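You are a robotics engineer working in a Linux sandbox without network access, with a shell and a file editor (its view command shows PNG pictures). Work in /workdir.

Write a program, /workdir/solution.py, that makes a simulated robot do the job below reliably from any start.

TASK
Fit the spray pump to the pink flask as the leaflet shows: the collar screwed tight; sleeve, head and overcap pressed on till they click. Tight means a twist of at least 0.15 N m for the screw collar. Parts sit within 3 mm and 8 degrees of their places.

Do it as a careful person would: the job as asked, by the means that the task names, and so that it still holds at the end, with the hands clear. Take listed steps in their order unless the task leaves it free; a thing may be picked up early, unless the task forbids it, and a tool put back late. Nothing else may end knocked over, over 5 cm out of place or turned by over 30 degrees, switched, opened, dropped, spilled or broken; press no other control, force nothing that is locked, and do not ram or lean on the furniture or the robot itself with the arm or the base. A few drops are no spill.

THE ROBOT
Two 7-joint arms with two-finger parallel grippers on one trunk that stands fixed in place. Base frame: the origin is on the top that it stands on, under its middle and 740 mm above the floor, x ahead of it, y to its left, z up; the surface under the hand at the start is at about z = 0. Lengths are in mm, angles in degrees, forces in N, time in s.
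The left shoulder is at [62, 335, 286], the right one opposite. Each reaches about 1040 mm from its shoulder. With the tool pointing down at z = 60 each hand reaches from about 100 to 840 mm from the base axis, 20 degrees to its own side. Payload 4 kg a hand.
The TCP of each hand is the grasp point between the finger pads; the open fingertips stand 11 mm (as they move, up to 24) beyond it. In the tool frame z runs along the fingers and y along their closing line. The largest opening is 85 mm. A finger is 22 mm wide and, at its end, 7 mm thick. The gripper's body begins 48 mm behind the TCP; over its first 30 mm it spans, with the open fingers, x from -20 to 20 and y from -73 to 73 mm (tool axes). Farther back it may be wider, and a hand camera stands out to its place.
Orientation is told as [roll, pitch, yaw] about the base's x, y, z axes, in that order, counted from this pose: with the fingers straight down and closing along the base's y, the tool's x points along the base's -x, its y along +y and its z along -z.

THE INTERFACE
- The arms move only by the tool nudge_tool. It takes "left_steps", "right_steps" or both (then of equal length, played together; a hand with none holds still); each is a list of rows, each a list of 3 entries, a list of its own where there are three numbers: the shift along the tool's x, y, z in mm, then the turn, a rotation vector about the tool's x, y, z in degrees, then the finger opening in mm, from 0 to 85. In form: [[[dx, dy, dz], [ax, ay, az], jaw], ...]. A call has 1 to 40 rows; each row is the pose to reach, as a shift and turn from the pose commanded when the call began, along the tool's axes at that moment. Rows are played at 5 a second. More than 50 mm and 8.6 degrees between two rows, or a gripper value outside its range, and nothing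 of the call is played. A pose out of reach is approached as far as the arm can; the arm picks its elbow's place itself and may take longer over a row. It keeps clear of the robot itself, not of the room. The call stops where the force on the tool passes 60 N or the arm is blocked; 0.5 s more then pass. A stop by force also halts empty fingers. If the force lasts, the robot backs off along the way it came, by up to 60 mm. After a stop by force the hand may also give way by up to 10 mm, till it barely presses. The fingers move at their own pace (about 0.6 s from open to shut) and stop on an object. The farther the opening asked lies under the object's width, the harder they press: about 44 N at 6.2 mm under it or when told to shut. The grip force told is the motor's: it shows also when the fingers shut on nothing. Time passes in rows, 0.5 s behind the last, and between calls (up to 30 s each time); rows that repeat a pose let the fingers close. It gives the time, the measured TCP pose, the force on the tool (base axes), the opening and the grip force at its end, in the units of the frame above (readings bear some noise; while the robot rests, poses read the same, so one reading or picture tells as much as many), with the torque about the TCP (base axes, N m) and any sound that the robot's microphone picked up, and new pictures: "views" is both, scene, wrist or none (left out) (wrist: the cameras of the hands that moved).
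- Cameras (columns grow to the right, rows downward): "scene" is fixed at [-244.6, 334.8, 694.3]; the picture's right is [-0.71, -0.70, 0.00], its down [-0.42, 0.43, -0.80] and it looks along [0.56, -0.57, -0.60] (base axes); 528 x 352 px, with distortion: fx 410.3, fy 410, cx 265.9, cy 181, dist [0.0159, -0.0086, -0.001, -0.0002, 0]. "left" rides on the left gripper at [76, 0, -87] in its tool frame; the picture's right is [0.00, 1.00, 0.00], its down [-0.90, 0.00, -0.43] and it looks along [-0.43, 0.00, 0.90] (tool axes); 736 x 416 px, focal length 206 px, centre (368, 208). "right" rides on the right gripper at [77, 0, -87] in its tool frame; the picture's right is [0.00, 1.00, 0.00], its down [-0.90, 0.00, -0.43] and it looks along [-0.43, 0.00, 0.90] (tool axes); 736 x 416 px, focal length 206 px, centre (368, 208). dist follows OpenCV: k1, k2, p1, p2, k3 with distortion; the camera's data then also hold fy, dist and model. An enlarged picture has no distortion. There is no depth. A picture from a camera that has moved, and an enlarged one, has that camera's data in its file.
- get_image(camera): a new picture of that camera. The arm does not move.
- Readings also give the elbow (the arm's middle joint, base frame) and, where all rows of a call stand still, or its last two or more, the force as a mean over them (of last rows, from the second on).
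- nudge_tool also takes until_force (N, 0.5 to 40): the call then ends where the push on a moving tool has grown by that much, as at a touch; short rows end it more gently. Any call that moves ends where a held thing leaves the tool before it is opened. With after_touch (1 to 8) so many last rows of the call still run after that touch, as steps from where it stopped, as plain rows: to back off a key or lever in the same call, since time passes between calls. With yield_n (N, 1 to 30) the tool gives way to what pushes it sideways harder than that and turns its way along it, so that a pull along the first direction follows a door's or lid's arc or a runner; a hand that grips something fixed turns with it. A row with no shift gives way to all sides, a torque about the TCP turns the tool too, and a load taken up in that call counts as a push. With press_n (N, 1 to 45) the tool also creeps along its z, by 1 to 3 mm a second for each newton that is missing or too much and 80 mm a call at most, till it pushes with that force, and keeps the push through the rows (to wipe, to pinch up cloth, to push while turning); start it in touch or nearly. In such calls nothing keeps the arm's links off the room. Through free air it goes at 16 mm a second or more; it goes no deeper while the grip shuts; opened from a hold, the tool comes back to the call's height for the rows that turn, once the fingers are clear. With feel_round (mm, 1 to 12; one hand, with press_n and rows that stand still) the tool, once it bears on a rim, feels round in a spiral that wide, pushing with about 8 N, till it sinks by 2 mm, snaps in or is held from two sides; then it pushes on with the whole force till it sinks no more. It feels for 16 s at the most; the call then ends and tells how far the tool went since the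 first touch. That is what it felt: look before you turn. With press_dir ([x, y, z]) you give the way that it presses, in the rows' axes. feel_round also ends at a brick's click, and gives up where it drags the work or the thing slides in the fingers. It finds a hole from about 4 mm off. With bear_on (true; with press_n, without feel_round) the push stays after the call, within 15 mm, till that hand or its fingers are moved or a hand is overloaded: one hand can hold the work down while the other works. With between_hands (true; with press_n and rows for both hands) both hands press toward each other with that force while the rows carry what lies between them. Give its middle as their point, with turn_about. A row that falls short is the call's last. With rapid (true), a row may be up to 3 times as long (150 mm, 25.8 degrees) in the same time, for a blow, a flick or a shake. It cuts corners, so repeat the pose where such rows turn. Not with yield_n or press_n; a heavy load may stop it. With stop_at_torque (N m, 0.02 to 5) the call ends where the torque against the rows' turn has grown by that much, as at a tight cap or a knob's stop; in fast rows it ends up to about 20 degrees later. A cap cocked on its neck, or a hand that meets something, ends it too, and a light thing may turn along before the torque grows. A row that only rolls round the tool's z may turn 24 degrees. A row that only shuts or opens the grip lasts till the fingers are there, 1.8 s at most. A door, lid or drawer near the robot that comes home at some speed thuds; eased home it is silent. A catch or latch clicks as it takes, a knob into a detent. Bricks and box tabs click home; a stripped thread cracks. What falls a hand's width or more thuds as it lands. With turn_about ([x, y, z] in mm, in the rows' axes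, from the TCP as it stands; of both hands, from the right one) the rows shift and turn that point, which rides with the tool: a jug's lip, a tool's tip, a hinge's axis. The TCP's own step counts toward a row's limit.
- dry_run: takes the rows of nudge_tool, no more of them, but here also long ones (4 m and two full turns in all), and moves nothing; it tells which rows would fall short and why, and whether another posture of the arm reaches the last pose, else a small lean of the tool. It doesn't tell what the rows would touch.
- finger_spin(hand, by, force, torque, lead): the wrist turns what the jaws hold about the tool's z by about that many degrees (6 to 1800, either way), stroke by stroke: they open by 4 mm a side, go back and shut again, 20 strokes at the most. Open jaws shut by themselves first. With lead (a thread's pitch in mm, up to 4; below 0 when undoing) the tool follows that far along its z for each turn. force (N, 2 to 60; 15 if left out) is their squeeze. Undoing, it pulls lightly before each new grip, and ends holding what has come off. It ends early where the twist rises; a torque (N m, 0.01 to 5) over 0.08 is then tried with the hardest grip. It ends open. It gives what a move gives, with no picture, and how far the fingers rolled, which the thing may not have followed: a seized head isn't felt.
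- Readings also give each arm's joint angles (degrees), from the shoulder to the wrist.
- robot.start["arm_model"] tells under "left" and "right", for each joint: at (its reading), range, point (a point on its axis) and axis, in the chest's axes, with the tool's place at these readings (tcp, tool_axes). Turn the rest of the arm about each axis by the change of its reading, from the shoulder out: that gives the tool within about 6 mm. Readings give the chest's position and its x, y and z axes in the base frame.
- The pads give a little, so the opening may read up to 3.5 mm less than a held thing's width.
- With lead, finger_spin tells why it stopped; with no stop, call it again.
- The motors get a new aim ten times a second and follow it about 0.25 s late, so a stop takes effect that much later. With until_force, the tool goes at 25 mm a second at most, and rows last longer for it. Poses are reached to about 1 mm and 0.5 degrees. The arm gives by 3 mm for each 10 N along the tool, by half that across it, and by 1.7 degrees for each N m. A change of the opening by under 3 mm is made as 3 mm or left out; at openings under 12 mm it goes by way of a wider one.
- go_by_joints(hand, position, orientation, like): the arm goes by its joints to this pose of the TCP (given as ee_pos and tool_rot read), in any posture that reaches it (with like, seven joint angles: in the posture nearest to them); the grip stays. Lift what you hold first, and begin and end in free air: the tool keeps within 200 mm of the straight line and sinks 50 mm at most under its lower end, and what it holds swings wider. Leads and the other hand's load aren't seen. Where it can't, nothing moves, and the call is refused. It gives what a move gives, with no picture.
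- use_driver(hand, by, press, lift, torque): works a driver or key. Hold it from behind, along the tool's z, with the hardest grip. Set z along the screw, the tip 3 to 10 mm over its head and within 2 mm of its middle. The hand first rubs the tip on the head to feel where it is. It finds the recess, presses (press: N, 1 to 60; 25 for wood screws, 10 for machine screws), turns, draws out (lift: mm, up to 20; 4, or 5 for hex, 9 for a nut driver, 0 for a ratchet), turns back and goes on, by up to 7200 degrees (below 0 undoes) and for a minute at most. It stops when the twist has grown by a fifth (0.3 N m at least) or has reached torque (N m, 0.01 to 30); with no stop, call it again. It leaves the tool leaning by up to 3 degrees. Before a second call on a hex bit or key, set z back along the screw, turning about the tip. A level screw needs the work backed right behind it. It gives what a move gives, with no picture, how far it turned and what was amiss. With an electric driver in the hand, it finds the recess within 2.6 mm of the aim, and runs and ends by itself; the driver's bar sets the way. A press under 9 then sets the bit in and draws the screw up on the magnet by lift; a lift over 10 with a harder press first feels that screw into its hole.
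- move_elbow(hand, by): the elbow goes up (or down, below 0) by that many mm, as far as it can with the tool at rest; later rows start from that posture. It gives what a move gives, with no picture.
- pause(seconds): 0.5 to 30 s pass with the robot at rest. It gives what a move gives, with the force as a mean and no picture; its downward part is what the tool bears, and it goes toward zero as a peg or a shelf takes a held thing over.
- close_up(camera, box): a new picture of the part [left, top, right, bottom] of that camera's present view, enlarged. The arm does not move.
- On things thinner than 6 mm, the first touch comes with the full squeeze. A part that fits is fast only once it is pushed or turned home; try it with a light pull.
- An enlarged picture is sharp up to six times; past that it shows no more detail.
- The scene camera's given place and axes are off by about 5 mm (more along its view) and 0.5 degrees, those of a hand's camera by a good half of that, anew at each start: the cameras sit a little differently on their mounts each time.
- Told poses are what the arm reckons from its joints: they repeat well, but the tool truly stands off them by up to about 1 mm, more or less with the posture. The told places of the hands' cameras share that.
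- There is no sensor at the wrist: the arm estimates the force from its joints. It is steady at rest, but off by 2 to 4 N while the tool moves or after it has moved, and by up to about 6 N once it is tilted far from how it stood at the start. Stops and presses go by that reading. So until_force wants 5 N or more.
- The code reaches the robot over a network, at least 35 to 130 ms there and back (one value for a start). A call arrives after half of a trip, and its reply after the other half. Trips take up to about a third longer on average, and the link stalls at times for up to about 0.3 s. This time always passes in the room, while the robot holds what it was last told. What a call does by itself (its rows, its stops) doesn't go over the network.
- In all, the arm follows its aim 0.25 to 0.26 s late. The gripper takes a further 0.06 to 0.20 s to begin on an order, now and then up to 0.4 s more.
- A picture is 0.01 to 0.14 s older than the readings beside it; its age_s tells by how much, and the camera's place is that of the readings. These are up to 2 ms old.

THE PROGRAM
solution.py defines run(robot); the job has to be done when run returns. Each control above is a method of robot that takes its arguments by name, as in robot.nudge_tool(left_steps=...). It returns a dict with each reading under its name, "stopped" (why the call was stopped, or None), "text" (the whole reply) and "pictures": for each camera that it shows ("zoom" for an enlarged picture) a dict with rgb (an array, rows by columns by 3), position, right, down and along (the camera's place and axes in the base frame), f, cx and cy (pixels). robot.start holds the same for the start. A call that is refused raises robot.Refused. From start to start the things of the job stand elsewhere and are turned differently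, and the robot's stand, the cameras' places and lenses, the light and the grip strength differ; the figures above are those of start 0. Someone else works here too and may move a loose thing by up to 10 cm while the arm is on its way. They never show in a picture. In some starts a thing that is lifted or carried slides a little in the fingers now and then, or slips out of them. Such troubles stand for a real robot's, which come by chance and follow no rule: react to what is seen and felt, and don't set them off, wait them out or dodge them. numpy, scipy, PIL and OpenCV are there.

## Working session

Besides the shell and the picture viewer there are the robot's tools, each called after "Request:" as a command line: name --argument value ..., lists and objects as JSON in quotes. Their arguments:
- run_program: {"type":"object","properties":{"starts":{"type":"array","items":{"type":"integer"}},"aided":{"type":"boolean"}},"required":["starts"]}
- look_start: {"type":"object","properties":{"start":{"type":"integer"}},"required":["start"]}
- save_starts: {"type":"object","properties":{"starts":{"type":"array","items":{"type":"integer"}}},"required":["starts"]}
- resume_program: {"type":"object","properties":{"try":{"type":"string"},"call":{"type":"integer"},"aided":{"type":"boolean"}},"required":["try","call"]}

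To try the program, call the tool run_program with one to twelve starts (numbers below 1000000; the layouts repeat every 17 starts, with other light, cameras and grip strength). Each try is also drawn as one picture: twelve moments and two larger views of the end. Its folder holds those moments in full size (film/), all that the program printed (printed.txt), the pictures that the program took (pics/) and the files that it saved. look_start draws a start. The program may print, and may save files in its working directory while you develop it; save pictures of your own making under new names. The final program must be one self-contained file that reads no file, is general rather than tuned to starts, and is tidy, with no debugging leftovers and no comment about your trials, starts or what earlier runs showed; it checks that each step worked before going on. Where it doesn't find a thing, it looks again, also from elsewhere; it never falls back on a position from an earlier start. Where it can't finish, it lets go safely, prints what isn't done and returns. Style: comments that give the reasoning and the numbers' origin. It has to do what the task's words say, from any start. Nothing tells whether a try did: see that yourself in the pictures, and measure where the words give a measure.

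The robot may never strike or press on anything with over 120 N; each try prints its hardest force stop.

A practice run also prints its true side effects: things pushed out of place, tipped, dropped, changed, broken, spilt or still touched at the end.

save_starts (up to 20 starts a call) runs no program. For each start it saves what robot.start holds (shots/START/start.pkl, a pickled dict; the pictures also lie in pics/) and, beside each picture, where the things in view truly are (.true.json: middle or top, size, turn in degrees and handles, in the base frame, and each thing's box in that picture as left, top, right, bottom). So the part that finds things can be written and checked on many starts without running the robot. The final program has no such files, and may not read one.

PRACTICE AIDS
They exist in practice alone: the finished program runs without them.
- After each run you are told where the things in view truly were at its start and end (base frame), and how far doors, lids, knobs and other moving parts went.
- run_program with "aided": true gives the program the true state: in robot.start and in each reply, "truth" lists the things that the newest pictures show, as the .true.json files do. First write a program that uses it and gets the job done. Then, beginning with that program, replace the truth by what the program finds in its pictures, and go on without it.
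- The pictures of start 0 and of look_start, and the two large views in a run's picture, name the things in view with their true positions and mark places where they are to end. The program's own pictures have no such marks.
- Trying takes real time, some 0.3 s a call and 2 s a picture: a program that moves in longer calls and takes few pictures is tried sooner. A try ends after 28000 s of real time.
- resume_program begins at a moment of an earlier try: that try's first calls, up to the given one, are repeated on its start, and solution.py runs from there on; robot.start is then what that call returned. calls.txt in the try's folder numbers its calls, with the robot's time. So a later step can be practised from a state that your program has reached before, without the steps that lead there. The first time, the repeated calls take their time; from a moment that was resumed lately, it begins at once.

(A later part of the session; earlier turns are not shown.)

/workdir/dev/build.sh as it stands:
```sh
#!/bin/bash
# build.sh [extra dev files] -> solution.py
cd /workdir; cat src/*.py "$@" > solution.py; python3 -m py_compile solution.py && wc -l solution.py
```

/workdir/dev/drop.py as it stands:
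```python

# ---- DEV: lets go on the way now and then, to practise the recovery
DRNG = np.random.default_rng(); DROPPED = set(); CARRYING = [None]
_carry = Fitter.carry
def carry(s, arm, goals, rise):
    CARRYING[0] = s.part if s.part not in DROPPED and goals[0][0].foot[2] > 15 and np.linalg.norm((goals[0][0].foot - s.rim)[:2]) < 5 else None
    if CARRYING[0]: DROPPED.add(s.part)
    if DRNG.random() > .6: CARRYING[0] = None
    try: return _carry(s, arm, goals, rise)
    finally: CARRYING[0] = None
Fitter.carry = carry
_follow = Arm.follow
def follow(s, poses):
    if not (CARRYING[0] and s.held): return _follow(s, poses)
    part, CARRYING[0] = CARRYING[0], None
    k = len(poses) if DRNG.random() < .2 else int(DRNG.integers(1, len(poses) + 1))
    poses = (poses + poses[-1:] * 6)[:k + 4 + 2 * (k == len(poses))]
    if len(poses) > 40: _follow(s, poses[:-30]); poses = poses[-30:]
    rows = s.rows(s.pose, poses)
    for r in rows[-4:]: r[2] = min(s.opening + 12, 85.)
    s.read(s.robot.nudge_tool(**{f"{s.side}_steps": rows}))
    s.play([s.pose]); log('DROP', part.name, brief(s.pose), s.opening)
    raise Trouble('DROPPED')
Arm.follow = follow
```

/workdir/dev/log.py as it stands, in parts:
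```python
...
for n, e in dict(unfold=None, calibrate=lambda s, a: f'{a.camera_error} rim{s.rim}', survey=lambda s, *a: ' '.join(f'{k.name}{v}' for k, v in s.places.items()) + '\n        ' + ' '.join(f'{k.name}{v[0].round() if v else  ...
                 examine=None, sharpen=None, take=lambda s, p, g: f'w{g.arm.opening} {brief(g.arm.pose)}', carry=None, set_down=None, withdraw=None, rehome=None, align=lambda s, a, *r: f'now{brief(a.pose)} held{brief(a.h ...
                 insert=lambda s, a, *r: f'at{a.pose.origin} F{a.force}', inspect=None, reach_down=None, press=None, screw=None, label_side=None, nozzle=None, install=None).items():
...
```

Request:
run_program --starts '[0,10,13,16]' --aided true

```text
start 0: the program ran to its end; ended at 432 s after 263 calls; force stops 0; side effects: none; picture: runs/040_start0/film.png
truly, at the start (base frame, mm): neck seal middle [237.0, 129.0, 5.0], turned 41.0 degrees; pump body middle [302.0, 201.0, 54.0], turned -82.0 degrees; pump spring middle [330.0, -210.0, 9.0], turned -87.0 degrees; pump piston middle [320.0, 64.0, 30.0], turned -82.0 degrees; screw collar middle [236.0, -340.0, 13.0], turned -33.0 degrees; collar sleeve middle [236.0, -462.0, 11.0], turned -110.0 degrees; spray head middle [201.0, 32.0, 7.0], turned -144.0 degrees; spray overcap middle [382.0, -177.0, 21.0], turned 67.0 degrees; leaflet middle [569.0, -53.0, 133.0], turned -88.0 degrees; square spray flask middle [300.0, -100.0, 58.0], turned -90.0 degrees; closure holder middle [290.0, -320.0, 9.0], turned -90.0 degrees; pump holder middle [311.0, 134.0, 41.0], turned -82.0 degrees
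truly, at the end (base frame, mm): neck seal middle [180.0, -270.0, 5.0], turned -2.0 degrees; pump body middle [302.0, 202.0, 54.0], turned -82.0 degrees; pump spring middle [345.0, -221.0, 3.0], turned -125.0 degrees; pump piston middle [320.0, 65.0, 30.0], turned -82.0 degrees; screw collar middle [236.0, -340.0, 13.0], turned -33.0 degrees; collar sleeve middle [236.0, -462.0, 11.0], turned -110.0 degrees; spray head middle [447.0, -430.0, 7.0], turned 176.0 degrees; spray overcap middle [382.0, -177.0, 21.0], turned 67.0 degrees; closure holder middle [290.0, -320.0, 9.0], turned -90.0 degrees; pump holder middle [311.0, 134.0, 41.0], turned -82.0 degrees; leaflet middle [569.0, -53.0, 133.0], turned -88.0 degrees
Trying again, as the right hand did not get where it should (the held thing left the tool).
Trying again, as there is no way to carry the part.

start 10: the program ran to its end; ended at 567 s after 324 calls; force stops 0; side effects: none; picture: runs/040_start10/film.png
truly, at the start (base frame, mm): neck seal middle [320.0, 74.0, 5.0], turned 131.0 degrees; pump body middle [317.0, 301.0, 54.0], turned -90.0 degrees; pump spring middle [287.0, -141.0, 9.0], turned 36.0 degrees; pump piston middle [318.0, 162.0, 30.0], turned -90.0 degrees; screw collar middle [322.0, -66.0, 13.0], turned -99.0 degrees; collar sleeve middle [418.0, 17.0, 11.0], turned -93.0 degrees; spray head middle [325.0, -259.0, 7.0], turned -173.0 degrees; spray overcap middle [345.0, -388.0, 21.0], turned -139.0 degrees; square spray flask middle [350.0, 0.0, 58.0], turned -90.0 degrees; leaflet middle [623.0, -72.0, 133.0], turned -87.0 degrees; closure holder middle [363.0, -217.0, 9.0], turned -93.0 degrees; pump holder middle [317.0, 232.0, 41.0], turned -90.0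 degrees
truly, at the end (base frame, mm): neck seal middle [279.0, 110.0, 5.0], turned 111.0 degrees; pump body middle [317.0, 301.0, 54.0], turned -90.0 degrees; pump spring middle [265.0, -255.0, 3.0], turned -111.0 degrees; pump piston middle [283.0, -10.0, 3.0], turned -174.0 degrees; screw collar middle [322.0, -66.0, 13.0], turned -99.0 degrees; collar sleeve middle [418.0, 17.0, 11.0], turned -93.0 degrees; spray head middle [322.0, -298.0, 7.0], turned -168.0 degrees; spray overcap middle [345.0, -388.0, 21.0], turned -139.0 degrees; pump holder middle [317.0, 232.0, 41.0], turned -90.0 degrees; closure holder middle [363.0, -217.0, 9.0], turned -93.0 degrees; leaflet middle [623.0, -72.0, 133.0], turned -87.0 degrees
Trying again, as the fingers did not close on the spring.

start 13: the program ran to its end; ended at 676 s after 373 calls; force stops 0; side effects: none; picture: runs/040_start13/film.png
truly, at the start (base frame, mm): neck seal middle [375.0, 268.0, 5.0], turned 45.0 degrees; pump body middle [233.0, 327.0, 54.0], turned -91.0 degrees; pump spring middle [192.0, 95.0, 9.0], turned 156.0 degrees; pump piston middle [230.0, 189.0, 30.0], turned -91.0 degrees; screw collar middle [193.0, -175.0, 13.0], turned 24.0 degrees; collar sleeve middle [353.0, 61.0, 11.0], turned -102.0 degrees; spray head middle [362.0, 133.0, 7.0], turned -85.0 degrees; spray overcap middle [315.0, -336.0, 21.0], turned 155.0 degrees; leaflet middle [514.0, -77.0, 133.0], turned -96.0 degrees; square spray flask middle [300.0, 50.0, 58.0], turned -90.0 degrees; pump holder middle [232.0, 259.0, 41.0], turned -91.0 degrees; closure holder middle [290.0, -170.0, 9.0], turned -90.0 degrees
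truly, at the end (base frame, mm): neck seal middle [289.0, 286.0, 5.0], turned -109.0 degrees; pump body middle [233.0, 328.0, 54.0], turned -91.0 degrees; pump spring middle [209.0, 91.0, 3.0], turned 75.0 degrees; pump piston middle [295.0, 157.0, 3.0], turned 149.0 degrees; screw collar middle [193.0, -175.0, 13.0], turned 24.0 degrees; collar sleeve middle [353.0, 61.0, 11.0], turned -102.0 degrees; spray head middle [347.0, 144.0, 7.0], turned -81.0 degrees; spray overcap middle [315.0, -336.0, 21.0], turned 155.0 degrees; leaflet middle [514.0, -77.0, 133.0], turned -96.0 degrees; pump holder middle [231.0, 259.0, 41.0], turned -91.0 degrees

start 16: the program ran to its end; ended at 498 s after 289 calls; force stops 0; side effects: none; picture: runs/040_start16/film.png
truly, at the start (base frame, mm): neck seal middle [215.0, 176.0, 5.0], turned -170.0 degrees; pump body middle [350.0, 322.0, 54.0], turned -104.0 degrees; pump spring middle [239.0, 371.0, 9.0], turned -75.0 degrees; pump piston middle [316.0, 188.0, 30.0], turned -104.0 degrees; screw collar middle [373.0, 19.0, 13.0], turned 64.0 degrees; collar sleeve middle [321.0, -115.0, 17.0], turned -20.0 degrees; spray overcap middle [240.0, -32.0, 21.0], turned -135.0 degrees; leaflet middle [577.0, 11.0, 133.0], turned -84.0 degrees; pump holder middle [333.0, 255.0, 41.0], turned -104.0 degrees; square spray flask middle [300.0, 50.0, 58.0], turned -90.0 degrees; closure holder middle [330.0, -204.0, 9.0], turned -113.0 degrees
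truly, at the end (base frame, mm): neck seal middle [319.0, -340.0, 5.0], turned 51.0 degrees; pump body middle [350.0, 322.0, 54.0], turned -104.0 degrees; pump piston middle [316.0, 188.0, 30.0], turned -104.0 degrees; screw collar middle [373.0, 19.0, 13.0], turned 64.0 degrees; collar sleeve middle [321.0, -115.0, 17.0], turned -20.0 degrees; spray overcap middle [240.0, -32.0, 21.0], turned -135.0 degrees; pump holder middle [333.0, 255.0, 41.0], turned -104.0 degrees; closure holder middle [330.0, -204.0, 9.0], turned -113.0 degrees
```

```bash
cd /workdir; for s in 0 10 13 16; do echo == $s; grep -E "GAP|sweep|RAISED|pick NONE|MISSING|limit|CRASH|stopped" runs/040_start$s/log.txt | sed -E 's/ +/ /g; s/\[ /[/g; s/([0-9])\. /\1 /g; s/\.0([],])/\1/g; s/^ ?([0-9]+) \[[0-9]+\]/\1/; s/the force on the tool changed.*/touch/' | cut -c1-165 ; done
```

```text
== 0
122 pick NONE spring 90 1
138 GAP spring 12.7
173 sweep spring <[329.99 -209.75 0 ] ax[-0 -0 1.]> -> True T[345, -221, 3] tilt90 z[-1, 8] cpu4
191 GAP spring 18.3
239 ! nudge_tool stopped in row 5 (right hand): the held thing left the tool; the commanded pose is now the measured one
239 take piston G(right held<[-8.77 0 38.13] ax[0.71 0 -0.71]> spin54 open17) RAISED Trouble('the right hand did not get where it should (the held thing left the too
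290 carry right [36] 42 RAISED Trouble('there is no way to carry the part')
290 set_down right head [36] RAISED Trouble('there is no way to carry the part') T[457, -349, 376] tilt30 z[366, 385] yaw-173.0
303 ! nudge_tool stopped in row 3 (right hand): touch
354 ! nudge_tool stopped in row 3 (left hand): touch
370 sweep seal <[195.97 -263.92 0 ] ax[0 0 1.]> -> False T[196, -264, 5] tilt0 z[0, 10] 
375 GAP seal 51.8
410 sweep seal <[196.22 -263.83 0 ] ax[0 0 1.]> -> True T[180, -270, 5] tilt0 z[0, 10] cpu6
424 GAP seal 52.9
== 10
158 take spring G(left held<[-10 0 19.95] ax[0.71 0 0.71]> spin318 open16) RAISED Trouble('the fingers did not close on the spring') T[273, -233, 3] tilt90 z[0, 7]
225 ! nudge_tool stopped in row 4 (right hand): touch
270 ! nudge_tool stopped in row 5 (left hand): touch
272 sweep piston <[263.44 -14.25 3.8 ] ax[-0.15 0.99 -0.06]> -> True T[293, 17, 3] tilt94 z[-2, 8] 
283 GAP piston 7.0
302 ! nudge_tool stopped in row 9 (right hand): touch
312 sweep piston <[305.06 8.55 3.84] ax[-0.79 0.61 -0.07]> -> True T[283, -10, 3] tilt94 z[-1, 7] 
321 GAP piston 16.1
339 pick NONE head 90 1
354 GAP head 1.7
378 ! nudge_tool stopped in row 9 (right hand): touch
380 sweep head <[325.91 -259.66 0 ] ax[-0 0 1.]> -> True T[322, -298, 7] tilt0 z[0, 14] yaw-168.0 
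387 GAP head 2.2
493 sweep seal <[230.33 174.99 0 ] ax[-0 -0 1.]> -> True T[271, 176, 5] tilt0 z[0, 10] 
507 GAP seal 7.2
547 sweep seal <[270.29 175.61 0 ] ax[-0 -0 1.]> -> True T[279, 110, 5] tilt0 z[0, 10] 
559 GAP seal 21.2
== 13
136 pick NONE spring 90 1
151 GAP spring 60.0
191 sweep spring <[191.04 96.07 18 ] ax[0 0 -1.]> -> True T[209, 91, 3] tilt90 z[-1, 7] cpu11
202 GAP spring 46.3
310 sweep piston <[304.41 212.41 3.8 ] ax[0.47 -0.88 -0.06]> -> True T[287, 148, 3] tilt94 z[-1, 7] 
379 GAP piston 20.4
413 sweep piston <[277.36 137.93 3.45] ax[0.62 0.78 -0 ]> -> True T[295, 157, 3] tilt93 z[-2, 8] cpu6
426 GAP piston 26.4
436 pick NONE head 90 1
456 GAP head 39.9
491 sweep head <[362.05 134.33 0 ] ax[-0 0 1.]> -> True T[347, 144, 7] tilt0 z[0, 14] yaw-81.0 cpu9
503 GAP head 38.2
607 sweep seal <[301.13 244.54 0 ] ax[-0 -0 1.]> -> True T[277, 244, 5] tilt0 z[0, 10] 
621 GAP seal 6.7
655 sweep seal <[276.61 245.66 0 ] ax[0 -0 1.]> -> True T[289, 286, 5] tilt0 z[0, 10] 
669 GAP seal 18.1
== 16
141 pick NONE spring 90 1
155 GAP spring 60.0
193 sweep spring <[239.51 369.68 18 ] ax[0 -0 -1.]> -> True T[221, 373, 3] tilt90 z[-1, 7] cpu9
213 GAP spring 60.0
235 pick NONE piston 90 1
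249 GAP piston -4.0
249 sweep piston <[316.58 185.86 16 ] ax[-0 -0 1.]> -> False T[316, 188, 30] tilt0 z[16, 44] 
256 GAP piston -4.0
275 pick NONE head 90 1
287 GAP head 60.0
329 sweep head <[202.55 -190.04 0 ] ax[0 0 1.]> -> True T[220, -186, 7] tilt0 z[0, 14] yaw-151.0 cpu13
342 GAP head 60.0
391 ! nudge_tool stopped in row 3 (left hand): touch
432 sweep seal <[371.3 -304.71 0 ] ax[0 0 1.]> -> True T[340, -291, 5] tilt0 z[0, 10] 
438 GAP seal 4.5
477 sweep seal <[340.85 -291.03 0 ] ax[0 0 1.]> -> True T[319, -340, 5] tilt0 z[0, 10] 
491 GAP seal 22.5
```

```bash
cd /workdir; sed -i "s/examine=None, sharpen=None,/examine=None, sweep=None, sharpen=None,/" dev/log.py; dev/build.sh dev/log.py dev/drop.py; cp -r src dev/src_041
```

```text
2500 solution.py
```

Request:
run_program --starts '[17,18,20,21,22,24,28,29,31,32,23,19]' --aided true

```text
start 17: the program ran to its end; ended at 2218 s after 1279 calls; force stops 0; side effects: none; picture: runs/041_start17/film.png
truly, at the start (base frame, mm): neck seal middle [237.0, 129.0, 5.0], turned 41.0 degrees; pump body middle [302.0, 201.0, 54.0], turned -82.0 degrees; pump piston middle [320.0, 64.0, 30.0], turned -82.0 degrees; screw collar middle [236.0, -340.0, 13.0], turned -33.0 degrees; collar sleeve middle [236.0, -462.0, 11.0], turned -110.0 degrees; spray head middle [201.0, 32.0, 7.0], turned -144.0 degrees; spray overcap middle [382.0, -177.0, 21.0], turned 67.0 degrees; leaflet middle [569.0, -53.0, 133.0], turned -88.0 degrees; closure holder middle [290.0, -320.0, 9.0], turned -90.0 degrees; square spray flask middle [300.0, -100.0, 58.0], turned -90.0 degrees; pump holder middle [311.0, 134.0, 41.0], turned -82.0 degrees
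truly, at the end (base frame, mm): collar sleeve middle [300.0, -100.0, 106.0], turned -36.0 degrees; spray overcap middle [300.0, -100.0, 124.0], turned 103.0 degrees; closure holder middle [290.0, -320.0, 9.0], turned -90.0 degrees; pump holder middle [311.0, 133.0, 41.0], turned -82.0 degrees; leaflet middle [569.0, -53.0, 133.0], turned -88.0 degrees
Trying again, as DROPPED.
Trying again, as the head has been moved.
Trying again, as DROPPED.
Trying again, as DROPPED.
Trying again, as DROPPED.

start 18: the program ran to its end; ended at 1973 s after 1199 calls; force stops 1, the hardest at 60 N; side effects: none; picture: runs/041_start18/film.png
truly, at the start (base frame, mm): neck seal middle [326.0, 252.0, 5.0], turned 110.0 degrees; pump body middle [261.0, 320.0, 54.0], turned -111.0 degrees; pump piston middle [211.0, 191.0, 30.0], turned -111.0 degrees; screw collar middle [211.0, 112.0, 13.0], turned -135.0 degrees; collar sleeve middle [222.0, -91.0, 11.0], turned 104.0 degrees; spray overcap middle [173.0, -216.0, 21.0], turned 50.0 degrees; square spray flask middle [250.0, 0.0, 58.0], turned -90.0 degrees; leaflet middle [508.0, 131.0, 133.0], turned -82.0 degrees; closure holder middle [240.0, -220.0, 9.0], turned -90.0 degrees; pump holder middle [236.0, 257.0, 41.0], turned -111.0 degrees
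truly, at the end (base frame, mm): neck seal middle [250.0, 1.0, 105.0], turned 86.0 degrees; pump body middle [250.0, 0.0, 66.0], turned 178.0 degrees; collar sleeve middle [250.0, 0.0, 106.0], turned 104.0 degrees; spray overcap middle [250.0, 0.0, 124.0], turned 96.0 degrees; leaflet middle [508.0, 131.0, 133.0], turned -82.0 degrees; pump holder middle [236.0, 256.0, 41.0], turned -111.0 degrees
Trying again, as DROPPED.
Trying again, as the fingers did not close on the piston.
Trying again, as the fingers did not close on the piston.
Trying again, as DROPPED.
Trying again, as DROPPED.
Trying again, as DROPPED.

start 20: the program ran to its end; ended at 1321 s after 804 calls; force stops 0; side effects: none; picture: runs/041_start20/film.png
truly, at the start (base frame, mm): neck seal middle [276.0, 174.0, 5.0], turned -76.0 degrees; pump body middle [360.0, 375.0, 54.0], turned -107.0 degrees; pump piston middle [319.0, 242.0, 30.0], turned -107.0 degrees; screw collar middle [247.0, -146.0, 13.0], turned 54.0 degrees; collar sleeve middle [424.0, -194.0, 11.0], turned -171.0 degrees; spray head middle [430.0, -14.0, 7.0], turned 78.0 degrees; spray overcap middle [276.0, -14.0, 21.0], turned 139.0 degrees; pump holder middle [339.0, 309.0, 41.0], turned -107.0 degrees; square spray flask middle [350.0, 50.0, 58.0], turned -90.0 degrees; closure holder middle [340.0, -170.0, 9.0], turned -90.0 degrees; leaflet middle [580.0, 71.0, 133.0], turned -98.0 degrees
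truly, at the end (base frame, mm): neck seal middle [350.0, 51.0, 105.0], turned -91.0 degrees; pump body middle [350.0, 50.0, 66.0], turned -128.0 degrees; screw collar middle [350.0, 50.0, 107.0], turned -119.0 degrees; collar sleeve middle [350.0, 50.0, 106.0], turned -121.0 degrees; spray head middle [351.0, 50.0, 132.0], turned -92.0 degrees; spray overcap middle [350.0, 50.0, 124.0], turned -121.0 degrees; pump holder middle [339.0, 309.0, 41.0], turned -107.0 degrees; leaflet middle [580.0, 71.0, 133.0], turned -98.0 degrees; closure holder middle [340.0, -170.0, 9.0], turned -90.0 degrees
Trying again, as DROPPED.
Trying again, as DROPPED.
Trying again, as DROPPED.
Trying again, as DROPPED.

start 21: the program ran to its end; ended at 1638 s after 1018 calls; force stops 2, the hardest at 60 N; side effects: none; picture: runs/041_start21/film.png
truly, at the start (base frame, mm): neck seal middle [370.0, 267.0, 5.0], turned 78.0 degrees; pump body middle [207.0, 300.0, 54.0], turned -74.0 degrees; pump piston middle [244.0, 167.0, 30.0], turned -74.0 degrees; screw collar middle [221.0, 80.0, 13.0], turned 73.0 degrees; collar sleeve middle [232.0, -293.0, 11.0], turned 112.0 degrees; spray head middle [341.0, 55.0, 7.0], turned -102.0 degrees; spray overcap middle [360.0, -150.0, 21.0], turned 70.0 degrees; square spray flask middle [300.0, 0.0, 58.0], turned -90.0 degrees; pump holder middle [225.0, 235.0, 41.0], turned -74.0 degrees; leaflet middle [546.0, 104.0, 133.0], turned -95.0 degrees; closure holder middle [290.0, -220.0, 9.0], turned -90.0 degrees
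truly, at the end (base frame, mm): neck seal middle [300.0, 0.0, 105.0], turned 54.0 degrees; pump piston middle [301.0, 0.0, 118.0], turned -131.0 degrees; screw collar middle [300.0, 0.0, 107.0], turned -132.0 degrees; collar sleeve middle [300.0, 0.0, 106.0], turned 158.0 degrees; spray head middle [300.0, 0.0, 132.0], turned -86.0 degrees; spray overcap middle [300.0, 0.0, 124.0], turned 69.0 degrees; leaflet middle [546.0, 104.0, 133.0], turned -95.0 degrees; closure holder middle [290.0, -220.0, 9.0], turned -90.0 degrees
Trying again, as DROPPED.
Trying again, as the fingers did not close on the piston.
Trying again, as the fingers did not close on the piston.
Trying again, as the right hand did not get where it should (the held thing left the tool).
Trying again, as DROPPED.
Trying again, as DROPPED.

start 22: the program ran to its end; ended at 1329 s after 855 calls; force stops 0; side effects: none; picture: runs/041_start22/film.png
truly, at the start (base frame, mm): neck seal middle [228.0, -76.0, 5.0], turned -111.0 degrees; pump body middle [205.0, 169.0, 54.0], turned -117.0 degrees; pump spring middle [359.0, 146.0, 9.0], turned -109.0 degrees; screw collar middle [388.0, -306.0, 17.0], turned -46.0 degrees; collar sleeve middle [218.0, -354.0, 11.0], turned 125.0 degrees; spray head middle [262.0, -399.0, 7.0], turned -40.0 degrees; spray overcap middle [235.0, -163.0, 21.0], turned -77.0 degrees; leaflet middle [547.0, -122.0, 133.0], turned -87.0 degrees; square spray flask middle [300.0, -50.0, 58.0], turned -90.0 degrees; closure holder middle [342.0, -289.0, 9.0], turned -89.0 degrees
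truly, at the end (base frame, mm): neck seal middle [300.0, -50.0, 105.0], turned -136.0 degrees; pump body middle [300.0, -50.0, 66.0], turned -84.0 degrees; screw collar middle [388.0, -306.0, 17.0], turned -46.0 degrees; collar sleeve middle [218.0, -354.0, 11.0], turned 125.0 degrees; spray head middle [262.0, -399.0, 7.0], turned -40.0 degrees; spray overcap middle [235.0, -163.0, 21.0], turned -77.0 degrees; leaflet middle [547.0, -122.0, 133.0], turned -87.0 degrees; closure holder middle [342.0, -289.0, 9.0], turned -89.0 degrees
Trying again, as DROPPED.
Trying again, as DROPPED.
Trying again, as there is no way to take the spring.
Trying again, as there is no way to take the spring.
Stopped, as the spring is nowhere to be seen. Not fitted: spring, piston, collar, sleeve, head, overcap.

start 24: the program ran to its end; ended at 1072 s after 595 calls; force stops 0; side effects: none; picture: runs/041_start24/film.png
truly, at the start (base frame, mm): neck seal middle [577.0, 37.0, 5.0], turned 99.0 degrees; pump body middle [875.0, -22.0, 54.0], turned -174.0 degrees; pump piston middle [738.0, -37.0, 30.0], turned -174.0 degrees; screw collar middle [715.0, 51.0, 13.0], turned -129.0 degrees; collar sleeve middle [524.0, -108.0, 11.0], turned -102.0 degrees; spray head middle [526.0, -12.0, 7.0], turned -124.0 degrees; spray overcap middle [291.0, -110.0, 21.0], turned -158.0 degrees; leaflet middle [587.0, -255.0, 133.0], turned 176.0 degrees; square spray flask middle [600.0, -50.0, 58.0], turned 180.0 degrees; closure holder middle [380.0, -40.0, 9.0], turned -180.0 degrees
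truly, at the end (base frame, mm): neck seal middle [601.0, -50.0, 105.0], turned 86.0 degrees; pump body middle [600.0, -50.0, 66.0], turned -118.0 degrees; pump spring middle [867.0, -58.0, 3.0], turned -109.0 degrees; pump piston middle [737.0, -37.0, 30.0], turned -174.0 degrees; screw collar middle [715.0, 51.0, 13.0], turned -129.0 degrees; collar sleeve middle [524.0, -108.0, 11.0], turned -102.0 degrees; spray head middle [526.0, -12.0, 7.0], turned -124.0 degrees; spray overcap middle [291.0, -110.0, 21.0], turned -158.0 degrees; leaflet middle [587.0, -255.0, 133.0], turned 176.0 degrees
Trying again, as DROPPED.
Trying again, as DROPPED.
Trying again, as DROPPED.
Trying again, as there is no way to take the spring.
Trying again, as there is no way to take the spring.
Trying again, as there is no way to take the spring.
Trying again, as there is no way to take the spring.
Trying again, as there is no way to take the spring.
Trying again, as there is no way to take the spring.
Trying again, as there is no way to take the spring.
Trying again, as there is no way to take the spring.
Trying again, as there is no way to take the spring.
Trying again, as there is no way to take the spring.
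Stopped, as the spring does not go home. Not fitted: spring, piston, collar, sleeve, head, overcap.

start 28: the program ran to its end; ended at 1705 s after 1050 calls; force stops 0; side effects: none; picture: runs/041_start28/film.png
truly, at the start (base frame, mm): neck seal middle [337.0, 322.0, 5.0], turned 33.0 degrees; pump body middle [218.0, 333.0, 54.0], turned -111.0 degrees; screw collar middle [233.0, 81.0, 13.0], turned 3.0 degrees; collar sleeve middle [202.0, -193.0, 11.0], turned -81.0 degrees; spray head middle [327.0, -9.0, 6.0], turned -90.0 degrees; spray overcap middle [381.0, -181.0, 21.0], turned 74.0 degrees; square spray flask middle [300.0, 50.0, 58.0], turned -90.0 degrees; leaflet middle [559.0, 26.0, 133.0], turned -98.0 degrees; closure holder middle [250.0, -195.0, 9.0], turned -115.0 degrees; pump holder middle [194.0, 269.0, 41.0], turned -111.0 degrees
truly, at the end (base frame, mm): neck seal middle [300.0, 50.0, 105.0], turned 161.0 degrees; pump body middle [300.0, 50.0, 66.0], turned -157.0 degrees; screw collar middle [300.0, 50.0, 107.0], turned -147.0 degrees; collar sleeve middle [300.0, 50.0, 106.0], turned -106.0 degrees; spray head middle [449.0, 410.0, 6.0], turned 109.0 degrees; spray overcap middle [381.0, -181.0, 21.0], turned 74.0 degrees
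Trying again, as DROPPED.
Trying again, as DROPPED.
Trying again, as DROPPED.
Trying again, as there is no way to carry the part.
Trying again, as there is no way to carry the part.
Trying again, as there is no way to carry the part.
Trying again, as there is no way to carry the part.
Trying again, as there is no way to carry the part.
Trying again, as there is no way to carry the part.
Trying again, as there is no way to carry the part.
Trying again, as there is no way to carry the part.
Trying again, as there is no way to carry the part.
Trying again, as there is no way to carry the part.
Stopped, as the head does not go home. Not fitted: head, overcap.

start 29: the program ran to its end; ended at 1482 s after 925 calls; force stops 0; side effects: none; picture: runs/041_start29/film.png
truly, at the start (base frame, mm): neck seal middle [423.0, 7.0, 5.0], turned -148.0 degrees; pump body middle [394.0, 350.0, 54.0], turned -127.0 degrees; pump spring middle [251.0, -23.0, 9.0], turned -84.0 degrees; pump piston middle [310.0, 240.0, 30.0], turned -127.0 degrees; screw collar middle [337.0, -254.0, 14.0], turned 105.0 degrees; collar sleeve middle [416.0, 56.0, 11.0], turned -68.0 degrees; spray head middle [252.0, -264.0, 7.0], turned 161.0 degrees; spray overcap middle [356.0, -54.0, 18.0], turned -6.0 degrees; leaflet middle [615.0, 20.0, 133.0], turned -83.0 degrees; closure holder middle [367.0, -184.0, 9.0], turned -70.0 degrees; square spray flask middle [350.0, 50.0, 58.0], turned -90.0 degrees
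truly, at the end (base frame, mm): neck seal middle [350.0, 50.0, 105.0], turned -141.0 degrees; pump body middle [350.0, 50.0, 66.0], turned -172.0 degrees; pump piston middle [350.0, 51.0, 118.0], turned 85.0 degrees; screw collar middle [350.0, 50.0, 107.0], turned 31.0 degrees; collar sleeve middle [350.0, 50.0, 106.0], turned -85.0 degrees; spray head middle [350.0, 50.0, 133.0], turned -89.0 degrees; spray overcap middle [350.0, 50.0, 124.0], turned 85.0 degrees; pump holder middle [352.0, 296.0, 41.0], turned -127.0 degrees; closure holder middle [367.0, -184.0, 9.0], turned -70.0 degrees
Trying again, as DROPPED.
Trying again, as DROPPED.
Trying again, as DROPPED.
Trying again, as DROPPED.
Trying again, as DROPPED.
Trying again, as DROPPED.

start 31: the program ran to its end; ended at 869 s after 356 calls; force stops 0; side effects: none; picture: runs/041_start31/film.png
truly, at the start (base frame, mm): neck seal middle [410.0, 323.0, 5.0], turned -106.0 degrees; pump body middle [308.0, 314.0, 54.0], turned -76.0 degrees; pump spring middle [325.0, 384.0, 9.0], turned -62.0 degrees; pump piston middle [341.0, 179.0, 30.0], turned -76.0 degrees; screw collar middle [288.0, 111.0, 13.0], turned 103.0 degrees; collar sleeve middle [278.0, -239.0, 11.0], turned 123.0 degrees; spray head middle [429.0, 13.0, 7.0], turned -92.0 degrees; spray overcap middle [340.0, -116.0, 19.0], turned 104.0 degrees; square spray flask middle [350.0, 50.0, 58.0], turned -90.0 degrees; leaflet middle [556.0, 148.0, 133.0], turned -88.0 degrees; closure holder middle [436.0, -188.0, 9.0], turned -71.0 degrees; pump holder middle [324.0, 247.0, 41.0], turned -76.0 degrees
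truly, at the end (base frame, mm): neck seal middle [350.0, 50.0, 105.0], turned -111.0 degrees; pump body middle [455.0, -8.0, 6.0], turned 22.0 degrees; pump spring middle [325.0, 384.0, 9.0], turned -62.0 degrees; pump piston middle [341.0, 179.0, 30.0], turned -76.0 degrees; screw collar middle [288.0, 111.0, 13.0], turned 103.0 degrees; collar sleeve middle [278.0, -239.0, 11.0], turned 123.0 degrees; spray head middle [427.0, 13.0, 7.0], turned -92.0 degrees; spray overcap middle [340.0, -116.0, 19.0], turned 104.0 degrees; leaflet middle [556.0, 148.0, 133.0], turned -88.0 degrees; pump holder middle [324.0, 247.0, 41.0], turned -76.0 degrees; closure holder middle [436.0, -188.0, 9.0], turned -71.0 degrees
Trying again, as DROPPED.
Trying again, as there is no way to take the pump body.
Trying again, as there is no way to take the pump body.
Trying again, as there is no way to take the pump body.
Trying again, as there is no way to take the pump body.
Trying again, as there is no way to take the pump body.
Trying again, as there is no way to take the pump body.
Trying again, as there is no way to take the pump body.
Trying again, as there is no way to take the pump body.
Trying again, as there is no way to take the pump body.
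Trying again, as there is no way to take the pump body.
Stopped, as the pump body does not go home. Not fitted: pump body, spring, piston, collar, sleeve, head, overcap.

start 32: the program ran to its end; ended at 1792 s after 1190 calls; force stops 0; side effects: none; picture: runs/041_start32/film.png
truly, at the start (base frame, mm): neck seal middle [432.0, 383.0, 5.0], turned 70.0 degrees; pump body middle [296.0, 365.0, 54.0], turned -70.0 degrees; pump spring middle [436.0, 237.0, 9.0], turned 131.0 degrees; pump piston middle [343.0, 235.0, 30.0], turned -70.0 degrees; screw collar middle [440.0, 154.0, 13.0], turned 18.0 degrees; collar sleeve middle [425.0, -33.0, 11.0], turned -165.0 degrees; spray head middle [354.0, -264.0, 7.0], turned 128.0 degrees; spray overcap middle [267.0, -255.0, 21.0], turned 144.0 degrees; leaflet middle [591.0, 79.0, 133.0], turned -93.0 degrees; pump holder middle [319.0, 300.0, 41.0], turned -70.0 degrees; closure holder middle [340.0, -120.0, 9.0], turned -90.0 degrees; square spray flask middle [350.0, 100.0, 58.0], turned -90.0 degrees
truly, at the end (base frame, mm): neck seal middle [350.0, 101.0, 105.0], turned 31.0 degrees; pump piston middle [351.0, 100.0, 118.0], turned -45.0 degrees; screw collar middle [350.0, 100.0, 107.0], turned 176.0 degrees; collar sleeve middle [350.0, 100.0, 106.0], turned -176.0 degrees; spray overcap middle [350.0, 100.0, 124.0], turned 164.0 degrees; pump holder middle [319.0, 301.0, 41.0], turned -70.0 degrees; leaflet middle [591.0, 79.0, 133.0], turned -93.0 degrees; square spray flask middle [350.0, 100.0, 58.0], turned -89.0 degrees
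Trying again, as DROPPED.
Trying again, as the left hand did not get where it should (the held thing left the tool).
Trying again, as the left hand did not get where it should (the held thing left the tool).
Trying again, as DROPPED.
Trying again, as the collar has been moved.
Trying again, as DROPPED.
Trying again, as DROPPED.
Trying again, as DROPPED.

start 23: the program ran to its end; ended at 2227 s after 1244 calls; force stops 0; side effects: none; picture: runs/041_start23/film.png
truly, at the start (base frame, mm): neck seal middle [217.0, -10.0, 5.0], turned -89.0 degrees; pump body middle [116.0, 53.0, 54.0], turned -77.0 degrees; pump spring middle [194.0, 120.0, 9.0], turned -30.0 degrees; pump piston middle [146.0, -82.0, 30.0], turned -77.0 degrees; screw collar middle [188.0, -206.0, 13.0], turned 122.0 degrees; collar sleeve middle [163.0, -273.0, 11.0], turned 159.0 degrees; spray head middle [328.0, 13.0, 7.0], turned 14.0 degrees; spray overcap middle [323.0, -350.0, 21.0], turned -151.0 degrees; leaflet middle [490.0, -6.0, 133.0], turned -85.0 degrees; square spray flask middle [250.0, -100.0, 58.0], turned -90.0 degrees; closure holder middle [240.0, -320.0, 9.0], turned -90.0 degrees; pump holder middle [131.0, -14.0, 41.0], turned -77.0 degrees
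truly, at the end (base frame, mm): neck seal middle [250.0, -100.0, 105.0], turned -15.0 degrees; collar sleeve middle [250.0, -100.0, 106.0], turned -175.0 degrees; spray head middle [249.0, -100.0, 132.0], turned -89.0 degrees; spray overcap middle [250.0, -100.0, 124.0], turned -96.0 degrees
Trying again, as the seal has been moved.
Trying again, as DROPPED.
Trying again, as DROPPED.
Trying again, as DROPPED.
Trying again, as DROPPED.
Trying again, as DROPPED.
Trying again, as DROPPED.
Trying again, as the left hand did not get where it should (the held thing left the tool).

start 19: the program ran to its end; ended at 2463 s after 1405 calls; force stops 0; side effects: none; picture: runs/041_start19/film.png
truly, at the start (base frame, mm): neck seal middle [417.0, 214.0, 5.0], turned -134.0 degrees; pump body middle [302.0, 272.0, 54.0], turned -96.0 degrees; pump piston middle [287.0, 134.0, 30.0], turned -96.0 degrees; screw collar middle [262.0, 76.0, 13.0], turned -25.0 degrees; collar sleeve middle [408.0, -181.0, 11.0], turned -24.0 degrees; spray head middle [193.0, -285.0, 19.0], turned -90.0 degrees; spray overcap middle [226.0, -154.0, 18.0], turned 170.0 degrees; leaflet middle [617.0, -107.0, 133.0], turned -104.0 degrees; square spray flask middle [350.0, -50.0, 58.0], turned -90.0 degrees; pump holder middle [295.0, 204.0, 41.0], turned -96.0 degrees; closure holder middle [213.0, -282.0, 9.0], turned -87.0 degrees
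truly, at the end (base frame, mm): neck seal middle [350.0, -50.0, 105.0], turned -158.0 degrees; pump body middle [350.0, -50.0, 66.0], turned 147.0 degrees; screw collar middle [350.0, -50.0, 107.0], turned 106.0 degrees; collar sleeve middle [350.0, -50.0, 106.0], turned 84.0 degrees; spray head middle [350.0, -51.0, 131.0], turned -92.0 degrees; spray overcap middle [350.0, -50.0, 124.0], turned 59.0 degrees; pump holder middle [295.0, 204.0, 41.0], turned -96.0 degrees; leaflet middle [617.0, -107.0, 133.0], turned -104.0 degrees
Trying again, as DROPPED.
Trying again, as DROPPED.
Trying again, as there is no way to carry the part.
Trying again, as there is no way to carry the part.
Trying again, as there is no way to carry the part.
Trying again, as there is no way to carry the part.
Trying again, as there is no way to carry the part.
Trying again, as the right hand did not get where it should (the held thing left the tool).
Trying again, as DROPPED.
Trying again, as DROPPED.
Trying again, as DROPPED.
Trying again, as DROPPED.
```

```bash
cd /workdir; F='s/ +/ /g; s/\[ /[/g; s/([0-9])\. /\1 /g; s/\.0([],])/\1/g; s/the force on the tool changed.*/touch/'; for s in 18 21; do echo == $s; grep -B5 -E "RAISED Trouble\('the fingers did not close" runs/041_start$s/log.txt | grep -v -E "dry_run|colour|recognise|PRINT|YAW|pick NONE|withdraw" | sed -E "$F" | cut -c1-200; done
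```

```text
== 18
 716 [445] examine piston [290.9 130.62 4 ] -> <[278.69 128.04 3.8 ] ax[0.99 0.14 -0.06]> T[292, 131, 3] tilt94 z[-2, 8] 
 730 [451] sharpen right piston <[278.69 128.04 3.8 ] ax[0.99 0.14 -0.06]> -> <[277.81 129.15 3.8 ] ax[0.99 0.14 -0.06]> T[292, 131, 3] tilt94 z[-2, 8] 
 744 [461] ! nudge_tool stopped in row 5 (right hand): touch
 746 [462] take piston G(right held<[-25 0 23.] ax[1 0 -0.]> spin180 open17) RAISED Trouble('the fingers did not close on the piston') T[291, 134, 3] tilt93 z[-3, 8]
--
 778 [479] sharpen right piston <[276.6 137.11 3.75] ax[0.99 0.15 -0.05]> -> <[276.28 138.07 3.75] ax[0.99 0.15 -0.05]> T[290, 140, 3] tilt93 z[-2, 8] 
 788 [485] ! nudge_tool stopped in row 4 (right hand): touch
 789 [486] ! nudge_tool stopped in row 1 (right hand): the force on the tool passed its limit at 60 N (the readings are from after the stop); the commanded pose is now the measured one
 789 [486] take piston G(right held<[-25 0 23.] ax[1 0 -0.]> spin180 open17) RAISED Trouble('the fingers did not close on the piston') T[295, 171, 3] tilt94 z[-3, 8]
== 21
 646 [433] examine piston [382.79 -70.45 4 ] -> <[378.95 -66.6 3.77] ax[0.78 -0.63 -0.05]> T[390, -75, 3] tilt94 z[-3, 8] cpu3
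 655 [436] sharpen right piston <[378.95 -66.6 3.77] ax[0.78 -0.63 -0.05]> -> <[378.64 -66.52 3.77] ax[0.78 -0.63 -0.05]> T[390, -75, 3] tilt94 z[-3, 8] 
 666 [443] ! nudge_tool stopped in row 4 (right hand): touch
 667 [444] ! nudge_tool stopped in row 1 (right hand): the force on the tool passed its limit at 60 N (the readings are from after the stop); the commanded pose is now the measured one
 667 [444] take piston G(right held<[25 0 23.] ax[-1 0 -0.]> spin0 open17) RAISED Trouble('the fingers did not close on the piston') T[391, -74, 3] tilt93 z[-2, 8]
--
 686 [455] examine piston [389.82 -75.39 3.01] -> <[385.75 -59.16 3.45] ax[0.66 -0.75 -0 ]> T[395, -69, 3] tilt93 z[-3, 8] cpu3
 700 [461] sharpen left piston <[385.75 -59.16 3.45] ax[0.66 -0.75 -0 ]> -> <[385.85 -59.36 3.45] ax[0.66 -0.75 -0 ]> T[395, -69, 3] tilt93 z[-3, 8] 
 715 [471] ! nudge_tool stopped in row 5 (left hand): touch
 716 [472] ! nudge_tool stopped in row 1 (left hand): the force on the tool passed its limit at 60 N (the readings are from after the stop); the commanded pose is now the measured one
 716 [472] take piston G(left held<[-25 0 23.] ax[1 0 -0.]> spin186 open17) RAISED Trouble('the fingers did not close on the piston') T[395, -70, 3] tilt93 z[-2, 8]
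```

```bash
cd /workdir; F='s/ +/ /g; s/\[ /[/g; s/([0-9])\. /\1 /g; s/\.0([],])/\1/g; s/the force on the tool changed.*/touch/'; echo == 22; grep -E "DROP |examine spring|sweep|take spring|survey" runs/041_start22/log.txt | tail -22 | sed -E "$F" | cut -c1-150; echo == 24;  grep -E "DROP |examine spring|sweep|take spring" runs/041_start24/log.txt | tail -3 | sed -E "$F" | cut -c1-170; grep survey runs/041_start24/log.txt | tail -1 | sed -E "$F"; echo == 31; grep -E "DROP |examine pump|sweep|take pump" runs/041_start31/log.txt | tail -2 | sed -E "$F" | cut -c1-170; echo == 28; grep -E "head" runs/041_start28/log.txt | grep -v -E "YAW|PRINT" | tail -7 | sed -E "$F" | cut -c1-200
```

```text
== 22
 848 [548] examine spring [381.26 -299.22 4 ] -> None T[498, -350, 3] tilt90 z[-1, 8] 
 857 [554] examine spring [328.69 -190.7 15 ] -> <[337.12 -189.62 3.1 ] ax[1 0.02 -0 ]> T[498, -350, 3] tilt90 z[-1, 8] cpu4
 857 [554] sweep spring <[337.12 -189.62 3.1 ] ax[1 0.02 -0 ]> -> False T[498, -350, 3] tilt90 z[-1, 8] 
 890 [565] examine spring [346.12 -189.48 3.1 ] -> <[358.22 -192.33 3.1 ] ax[-1 0.07 -0 ]> T[498, -350, 3] tilt90 z[-1, 8] cpu4
 890 [565] sweep spring <[358.22 -192.33 3.1 ] ax[-1 0.07 -0 ]> -> False T[498, -350, 3] tilt90 z[-1, 8] 
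 920 [575] examine spring [349.25 -191.65 3.1 ] -> None T[498, -350, 3] tilt90 z[-1, 8] cpu4
 986 [634] survey -> None flask[300.38 -50.91 269.95] walls[295.2 -52.1 269.1] leaflet[539.98 -124.32 271.72] pump holder[174.01 106.29 242.53] closur
 1013 [644] examine spring [373.92 -279.16 4 ] -> None T[498, -350, 3] tilt90 z[-1, 8] cpu6
 1024 [650] examine spring [205.3 -171.37 4 ] -> None T[498, -350, 3] tilt90 z[-1, 8] 
 1040 [661] examine spring [260.79 -400.84 4 ] -> None T[498, -350, 3] tilt90 z[-1, 8] cpu4
 1074 [689] survey -> None flask[300.85 -50.87 270.1 ] walls[295.2 -52.1 269.1] leaflet[539.98 -124.32 271.72] pump holder[174.17 106.94 242.5 ] closu
 1090 [697] examine spring [207.91 102.84 4 ] -> None T[498, -350, 3] tilt90 z[-1, 8] 
 1110 [708] examine spring [373.52 -285.63 4 ] -> None T[498, -350, 3] tilt90 z[-1, 8] cpu9
 1130 [718] examine spring [260.45 -400.29 4 ] -> None T[498, -350, 3] tilt90 z[-1, 8] cpu5
 1165 [747] survey -> None flask[300.35 -50.61 270.09] walls[295.2 -52.1 269.1] leaflet[539.98 -124.32 271.72] pump holder[173.56 106.83 242.47] closu
 1181 [755] examine spring [208.09 103.35 4 ] -> None T[498, -350, 3] tilt90 z[-1, 8] 
 1200 [766] examine spring [374.11 -283.64 4 ] -> None T[498, -350, 3] tilt90 z[-1, 8] cpu5
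 1210 [772] examine spring [260.86 -399.35 4 ] -> None T[498, -350, 3] tilt90 z[-1, 8] 
 1275 [830] survey -> None flask[300.39 -50.92 269.93] walls[295.2 -52.1 269.1] leaflet[539.98 -124.32 271.72] pump holder[173.97 106.43 242.57] closu
 1299 [839] examine spring [373.67 -281 4 ] -> None T[498, -350, 3] tilt90 z[-1, 8] cpu5
 1309 [845] examine spring [264.65 -7.38 6 ] -> None T[498, -350, 3] tilt90 z[-1, 8] 
 1318 [851] examine spring [204.74 -172.14 4 ] -> None T[498, -350, 3] tilt90 z[-1, 8] 
== 24
 1025 [580] sweep spring <[875.29 -60.46 3.1 ] ax[-0.95 0.33 -0 ]> -> False T[867, -58, 3] tilt90 z[-1, 8] 
 1053 [591] examine spring [866.78 -57.53 3.1 ] -> <[875.11 -60.7 3.1 ] ax[-0.94 0.33 0 ]> T[867, -58, 3] tilt90 z[-1, 8] cpu3
 1053 [591] sweep spring <[875.11 -60.7 3.1 ] ax[-0.94 0.33 0 ]> -> False T[867, -58, 3] tilt90 z[-1, 8] 
 857 [511] survey -> None flask[598.6 -49.73 180.17] walls[603.75 -51.85 182.75] leaflet[586.14 -252.76 175.5 ] pump holder[806.17 -29.12 185.97] closure holder[378.47 -39.17 179.86]
== 31
 837 [352] examine pump body [456.47 -9.51 10.61] -> <[461.12 -53.71 1.67] ax[-0.1 0.99 0.1 ]> T[455, -8, 6] tilt85 z[-11, 23] cpu4
 837 [352] sweep pump body <[461.12 -53.71 1.67] ax[-0.1 0.99 0.1 ]> -> False T[455, -8, 6] tilt85 z[-11, 23] 
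== 28
 1650 [1013] set_down left head [72] -> None T[448, 409, 6] tilt90 z[-3, 16] yaw110.0 
 1659 [1021] examine head [448.99 409.6 5.79] -> <[442.28 405.98 6.5 ] ax[0.93 0.36 0 ]> T[448, 409, 6] tilt90 z[-3, 16] yaw110.0 cpu4
 1666 [1024] sharpen left head <[442.28 405.98 6.5 ] ax[0.93 0.36 0 ]> -> <[442.33 406.12 6.5 ] ax[0.94 0.35 0 ]> T[448, 409, 6] tilt90 z[-3, 16] yaw110.0 
 1683 [1035] take head G(left held<[-13 0 19.8] ax[1 0 -0.]> spin180 open23) -> None w12.8 ([454 410.8 63 ] t0.5 y20) T[448, 409, 43] tilt90 z[34, 52] yaw110.0 
 1687 [1039] set_down left head [36] RAISED Trouble('there is no way to carry the part') T[453, 351, 381] tilt90 z[371, 390] yaw90.0
 1702 [1048] set_down left head [72] -> None T[449, 410, 6] tilt90 z[-3, 16] yaw109.0 
 1705 [1050] install head RAISED Trouble('the head does not go home') T[449, 410, 6] tilt90 z[-3, 16] yaw109.0
```

```bash
cd /workdir; F='s/ +/ /g; s/\[ /[/g; s/([0-9])\. /\1 /g; s/\.0([],])/\1/g; s/the force on the tool changed.*/touch/; s/\(1 is at the shoulder\)//'; awk '$1>=1683 && $1<=1688' runs/041_start28/log.txt | sed -E "$F" | cut -c1-200 | head -8; echo; grep -B4 -m2 "RAISED Trouble('there is no way to carry" runs/041_start19/log.txt | sed -E "$F" | cut -c1-200; ls runs/041_start31/pics/*.png | sed 's/.*\///' | sort -n | tail -3
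```

```text
 1683 [1035] take head G(left held<[-13 0 19.8] ax[1 0 -0.]> spin180 open23) -> None w12.8 ([454 410.8 63 ] t0.5 y20) T[448, 409, 43] tilt90 z[34, 52] yaw110.0 
 1683 [1036] ! dry_run left hand would fall short: row 15, 16, 17, 18, 19, 20, 21 (row 15: joint 4 at its end ; short by 5.0 mm and 110.0 degrees; another posture of the arm reaches the last pose)
 1686 [1038] carry left [108] 24.00 RAISED Trouble('there is no way to carry the part')
 1686 [1038] PRINT Trying again, as there is no way to carry the part.
 1687 [1039] carry left [36] 42 RAISED Trouble('there is no way to carry the part')
 1687 [1039] set_down left head [36] RAISED Trouble('there is no way to carry the part') T[453, 351, 381] tilt90 z[371, 390] yaw90.0
 1687 [1041] YAW spray head 110.0 [449, 410, 51] 90

 520 [326] colour 0.68 support 0.58
 520 [326] examine pump body [489.55 -17.95 11 ] -> <[523.46 34.82 10.59] ax[-0.51 -0.86 0 ]> T[502, -6, 6] tilt85 z[-8, 20] cpu4
 528 [330] sharpen right pump body <[523.46 34.82 10.59] ax[-0.51 -0.86 0 ]> -> <[526.34 35.05 10.59] ax[-0.53 -0.85 0 ]> T[502, -6, 6] tilt85 z[-8, 20] 
 548 [342] take pump body G(right held<[92 0 17.22] ax[-1 0 -0.]> spin0 open31) -> None w20.9 ([478.1 -42.9 65.3] t0.4 y58) T[502, -6, 43] tilt85 z[29, 57] 
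 552 [344] carry right [36] 101.00 RAISED Trouble('there is no way to carry the part')
--
 582 [363] colour 0.63 support 0.58
 582 [363] examine pump body [439.29 131.62 10.44] -> <[467.76 180.84 6.73] ax[-0.5 -0.87 0 ]> T[446, 141, 6] tilt85 z[-8, 20] cpu4
 594 [368] sharpen right pump body <[467.76 180.84 6.73] ax[-0.5 -0.87 0 ]> -> <[468.09 180.5 6.73] ax[-0.5 -0.86 0 ]> T[446, 141, 6] tilt85 z[-8, 20] 
 613 [380] take pump body G(right held<[92 0 19.22] ax[-1 0 -0.]> spin0 open31) -> None w20.9 ([421.4 100.5 66.2] t0.1 y60) T[446, 141, 47] tilt85 z[32, 61] 
 618 [382] carry right [36] 101.00 RAISED Trouble('there is no way to carry the part')
389_zoom.png
395_zoom.png
398_zoom.png
```

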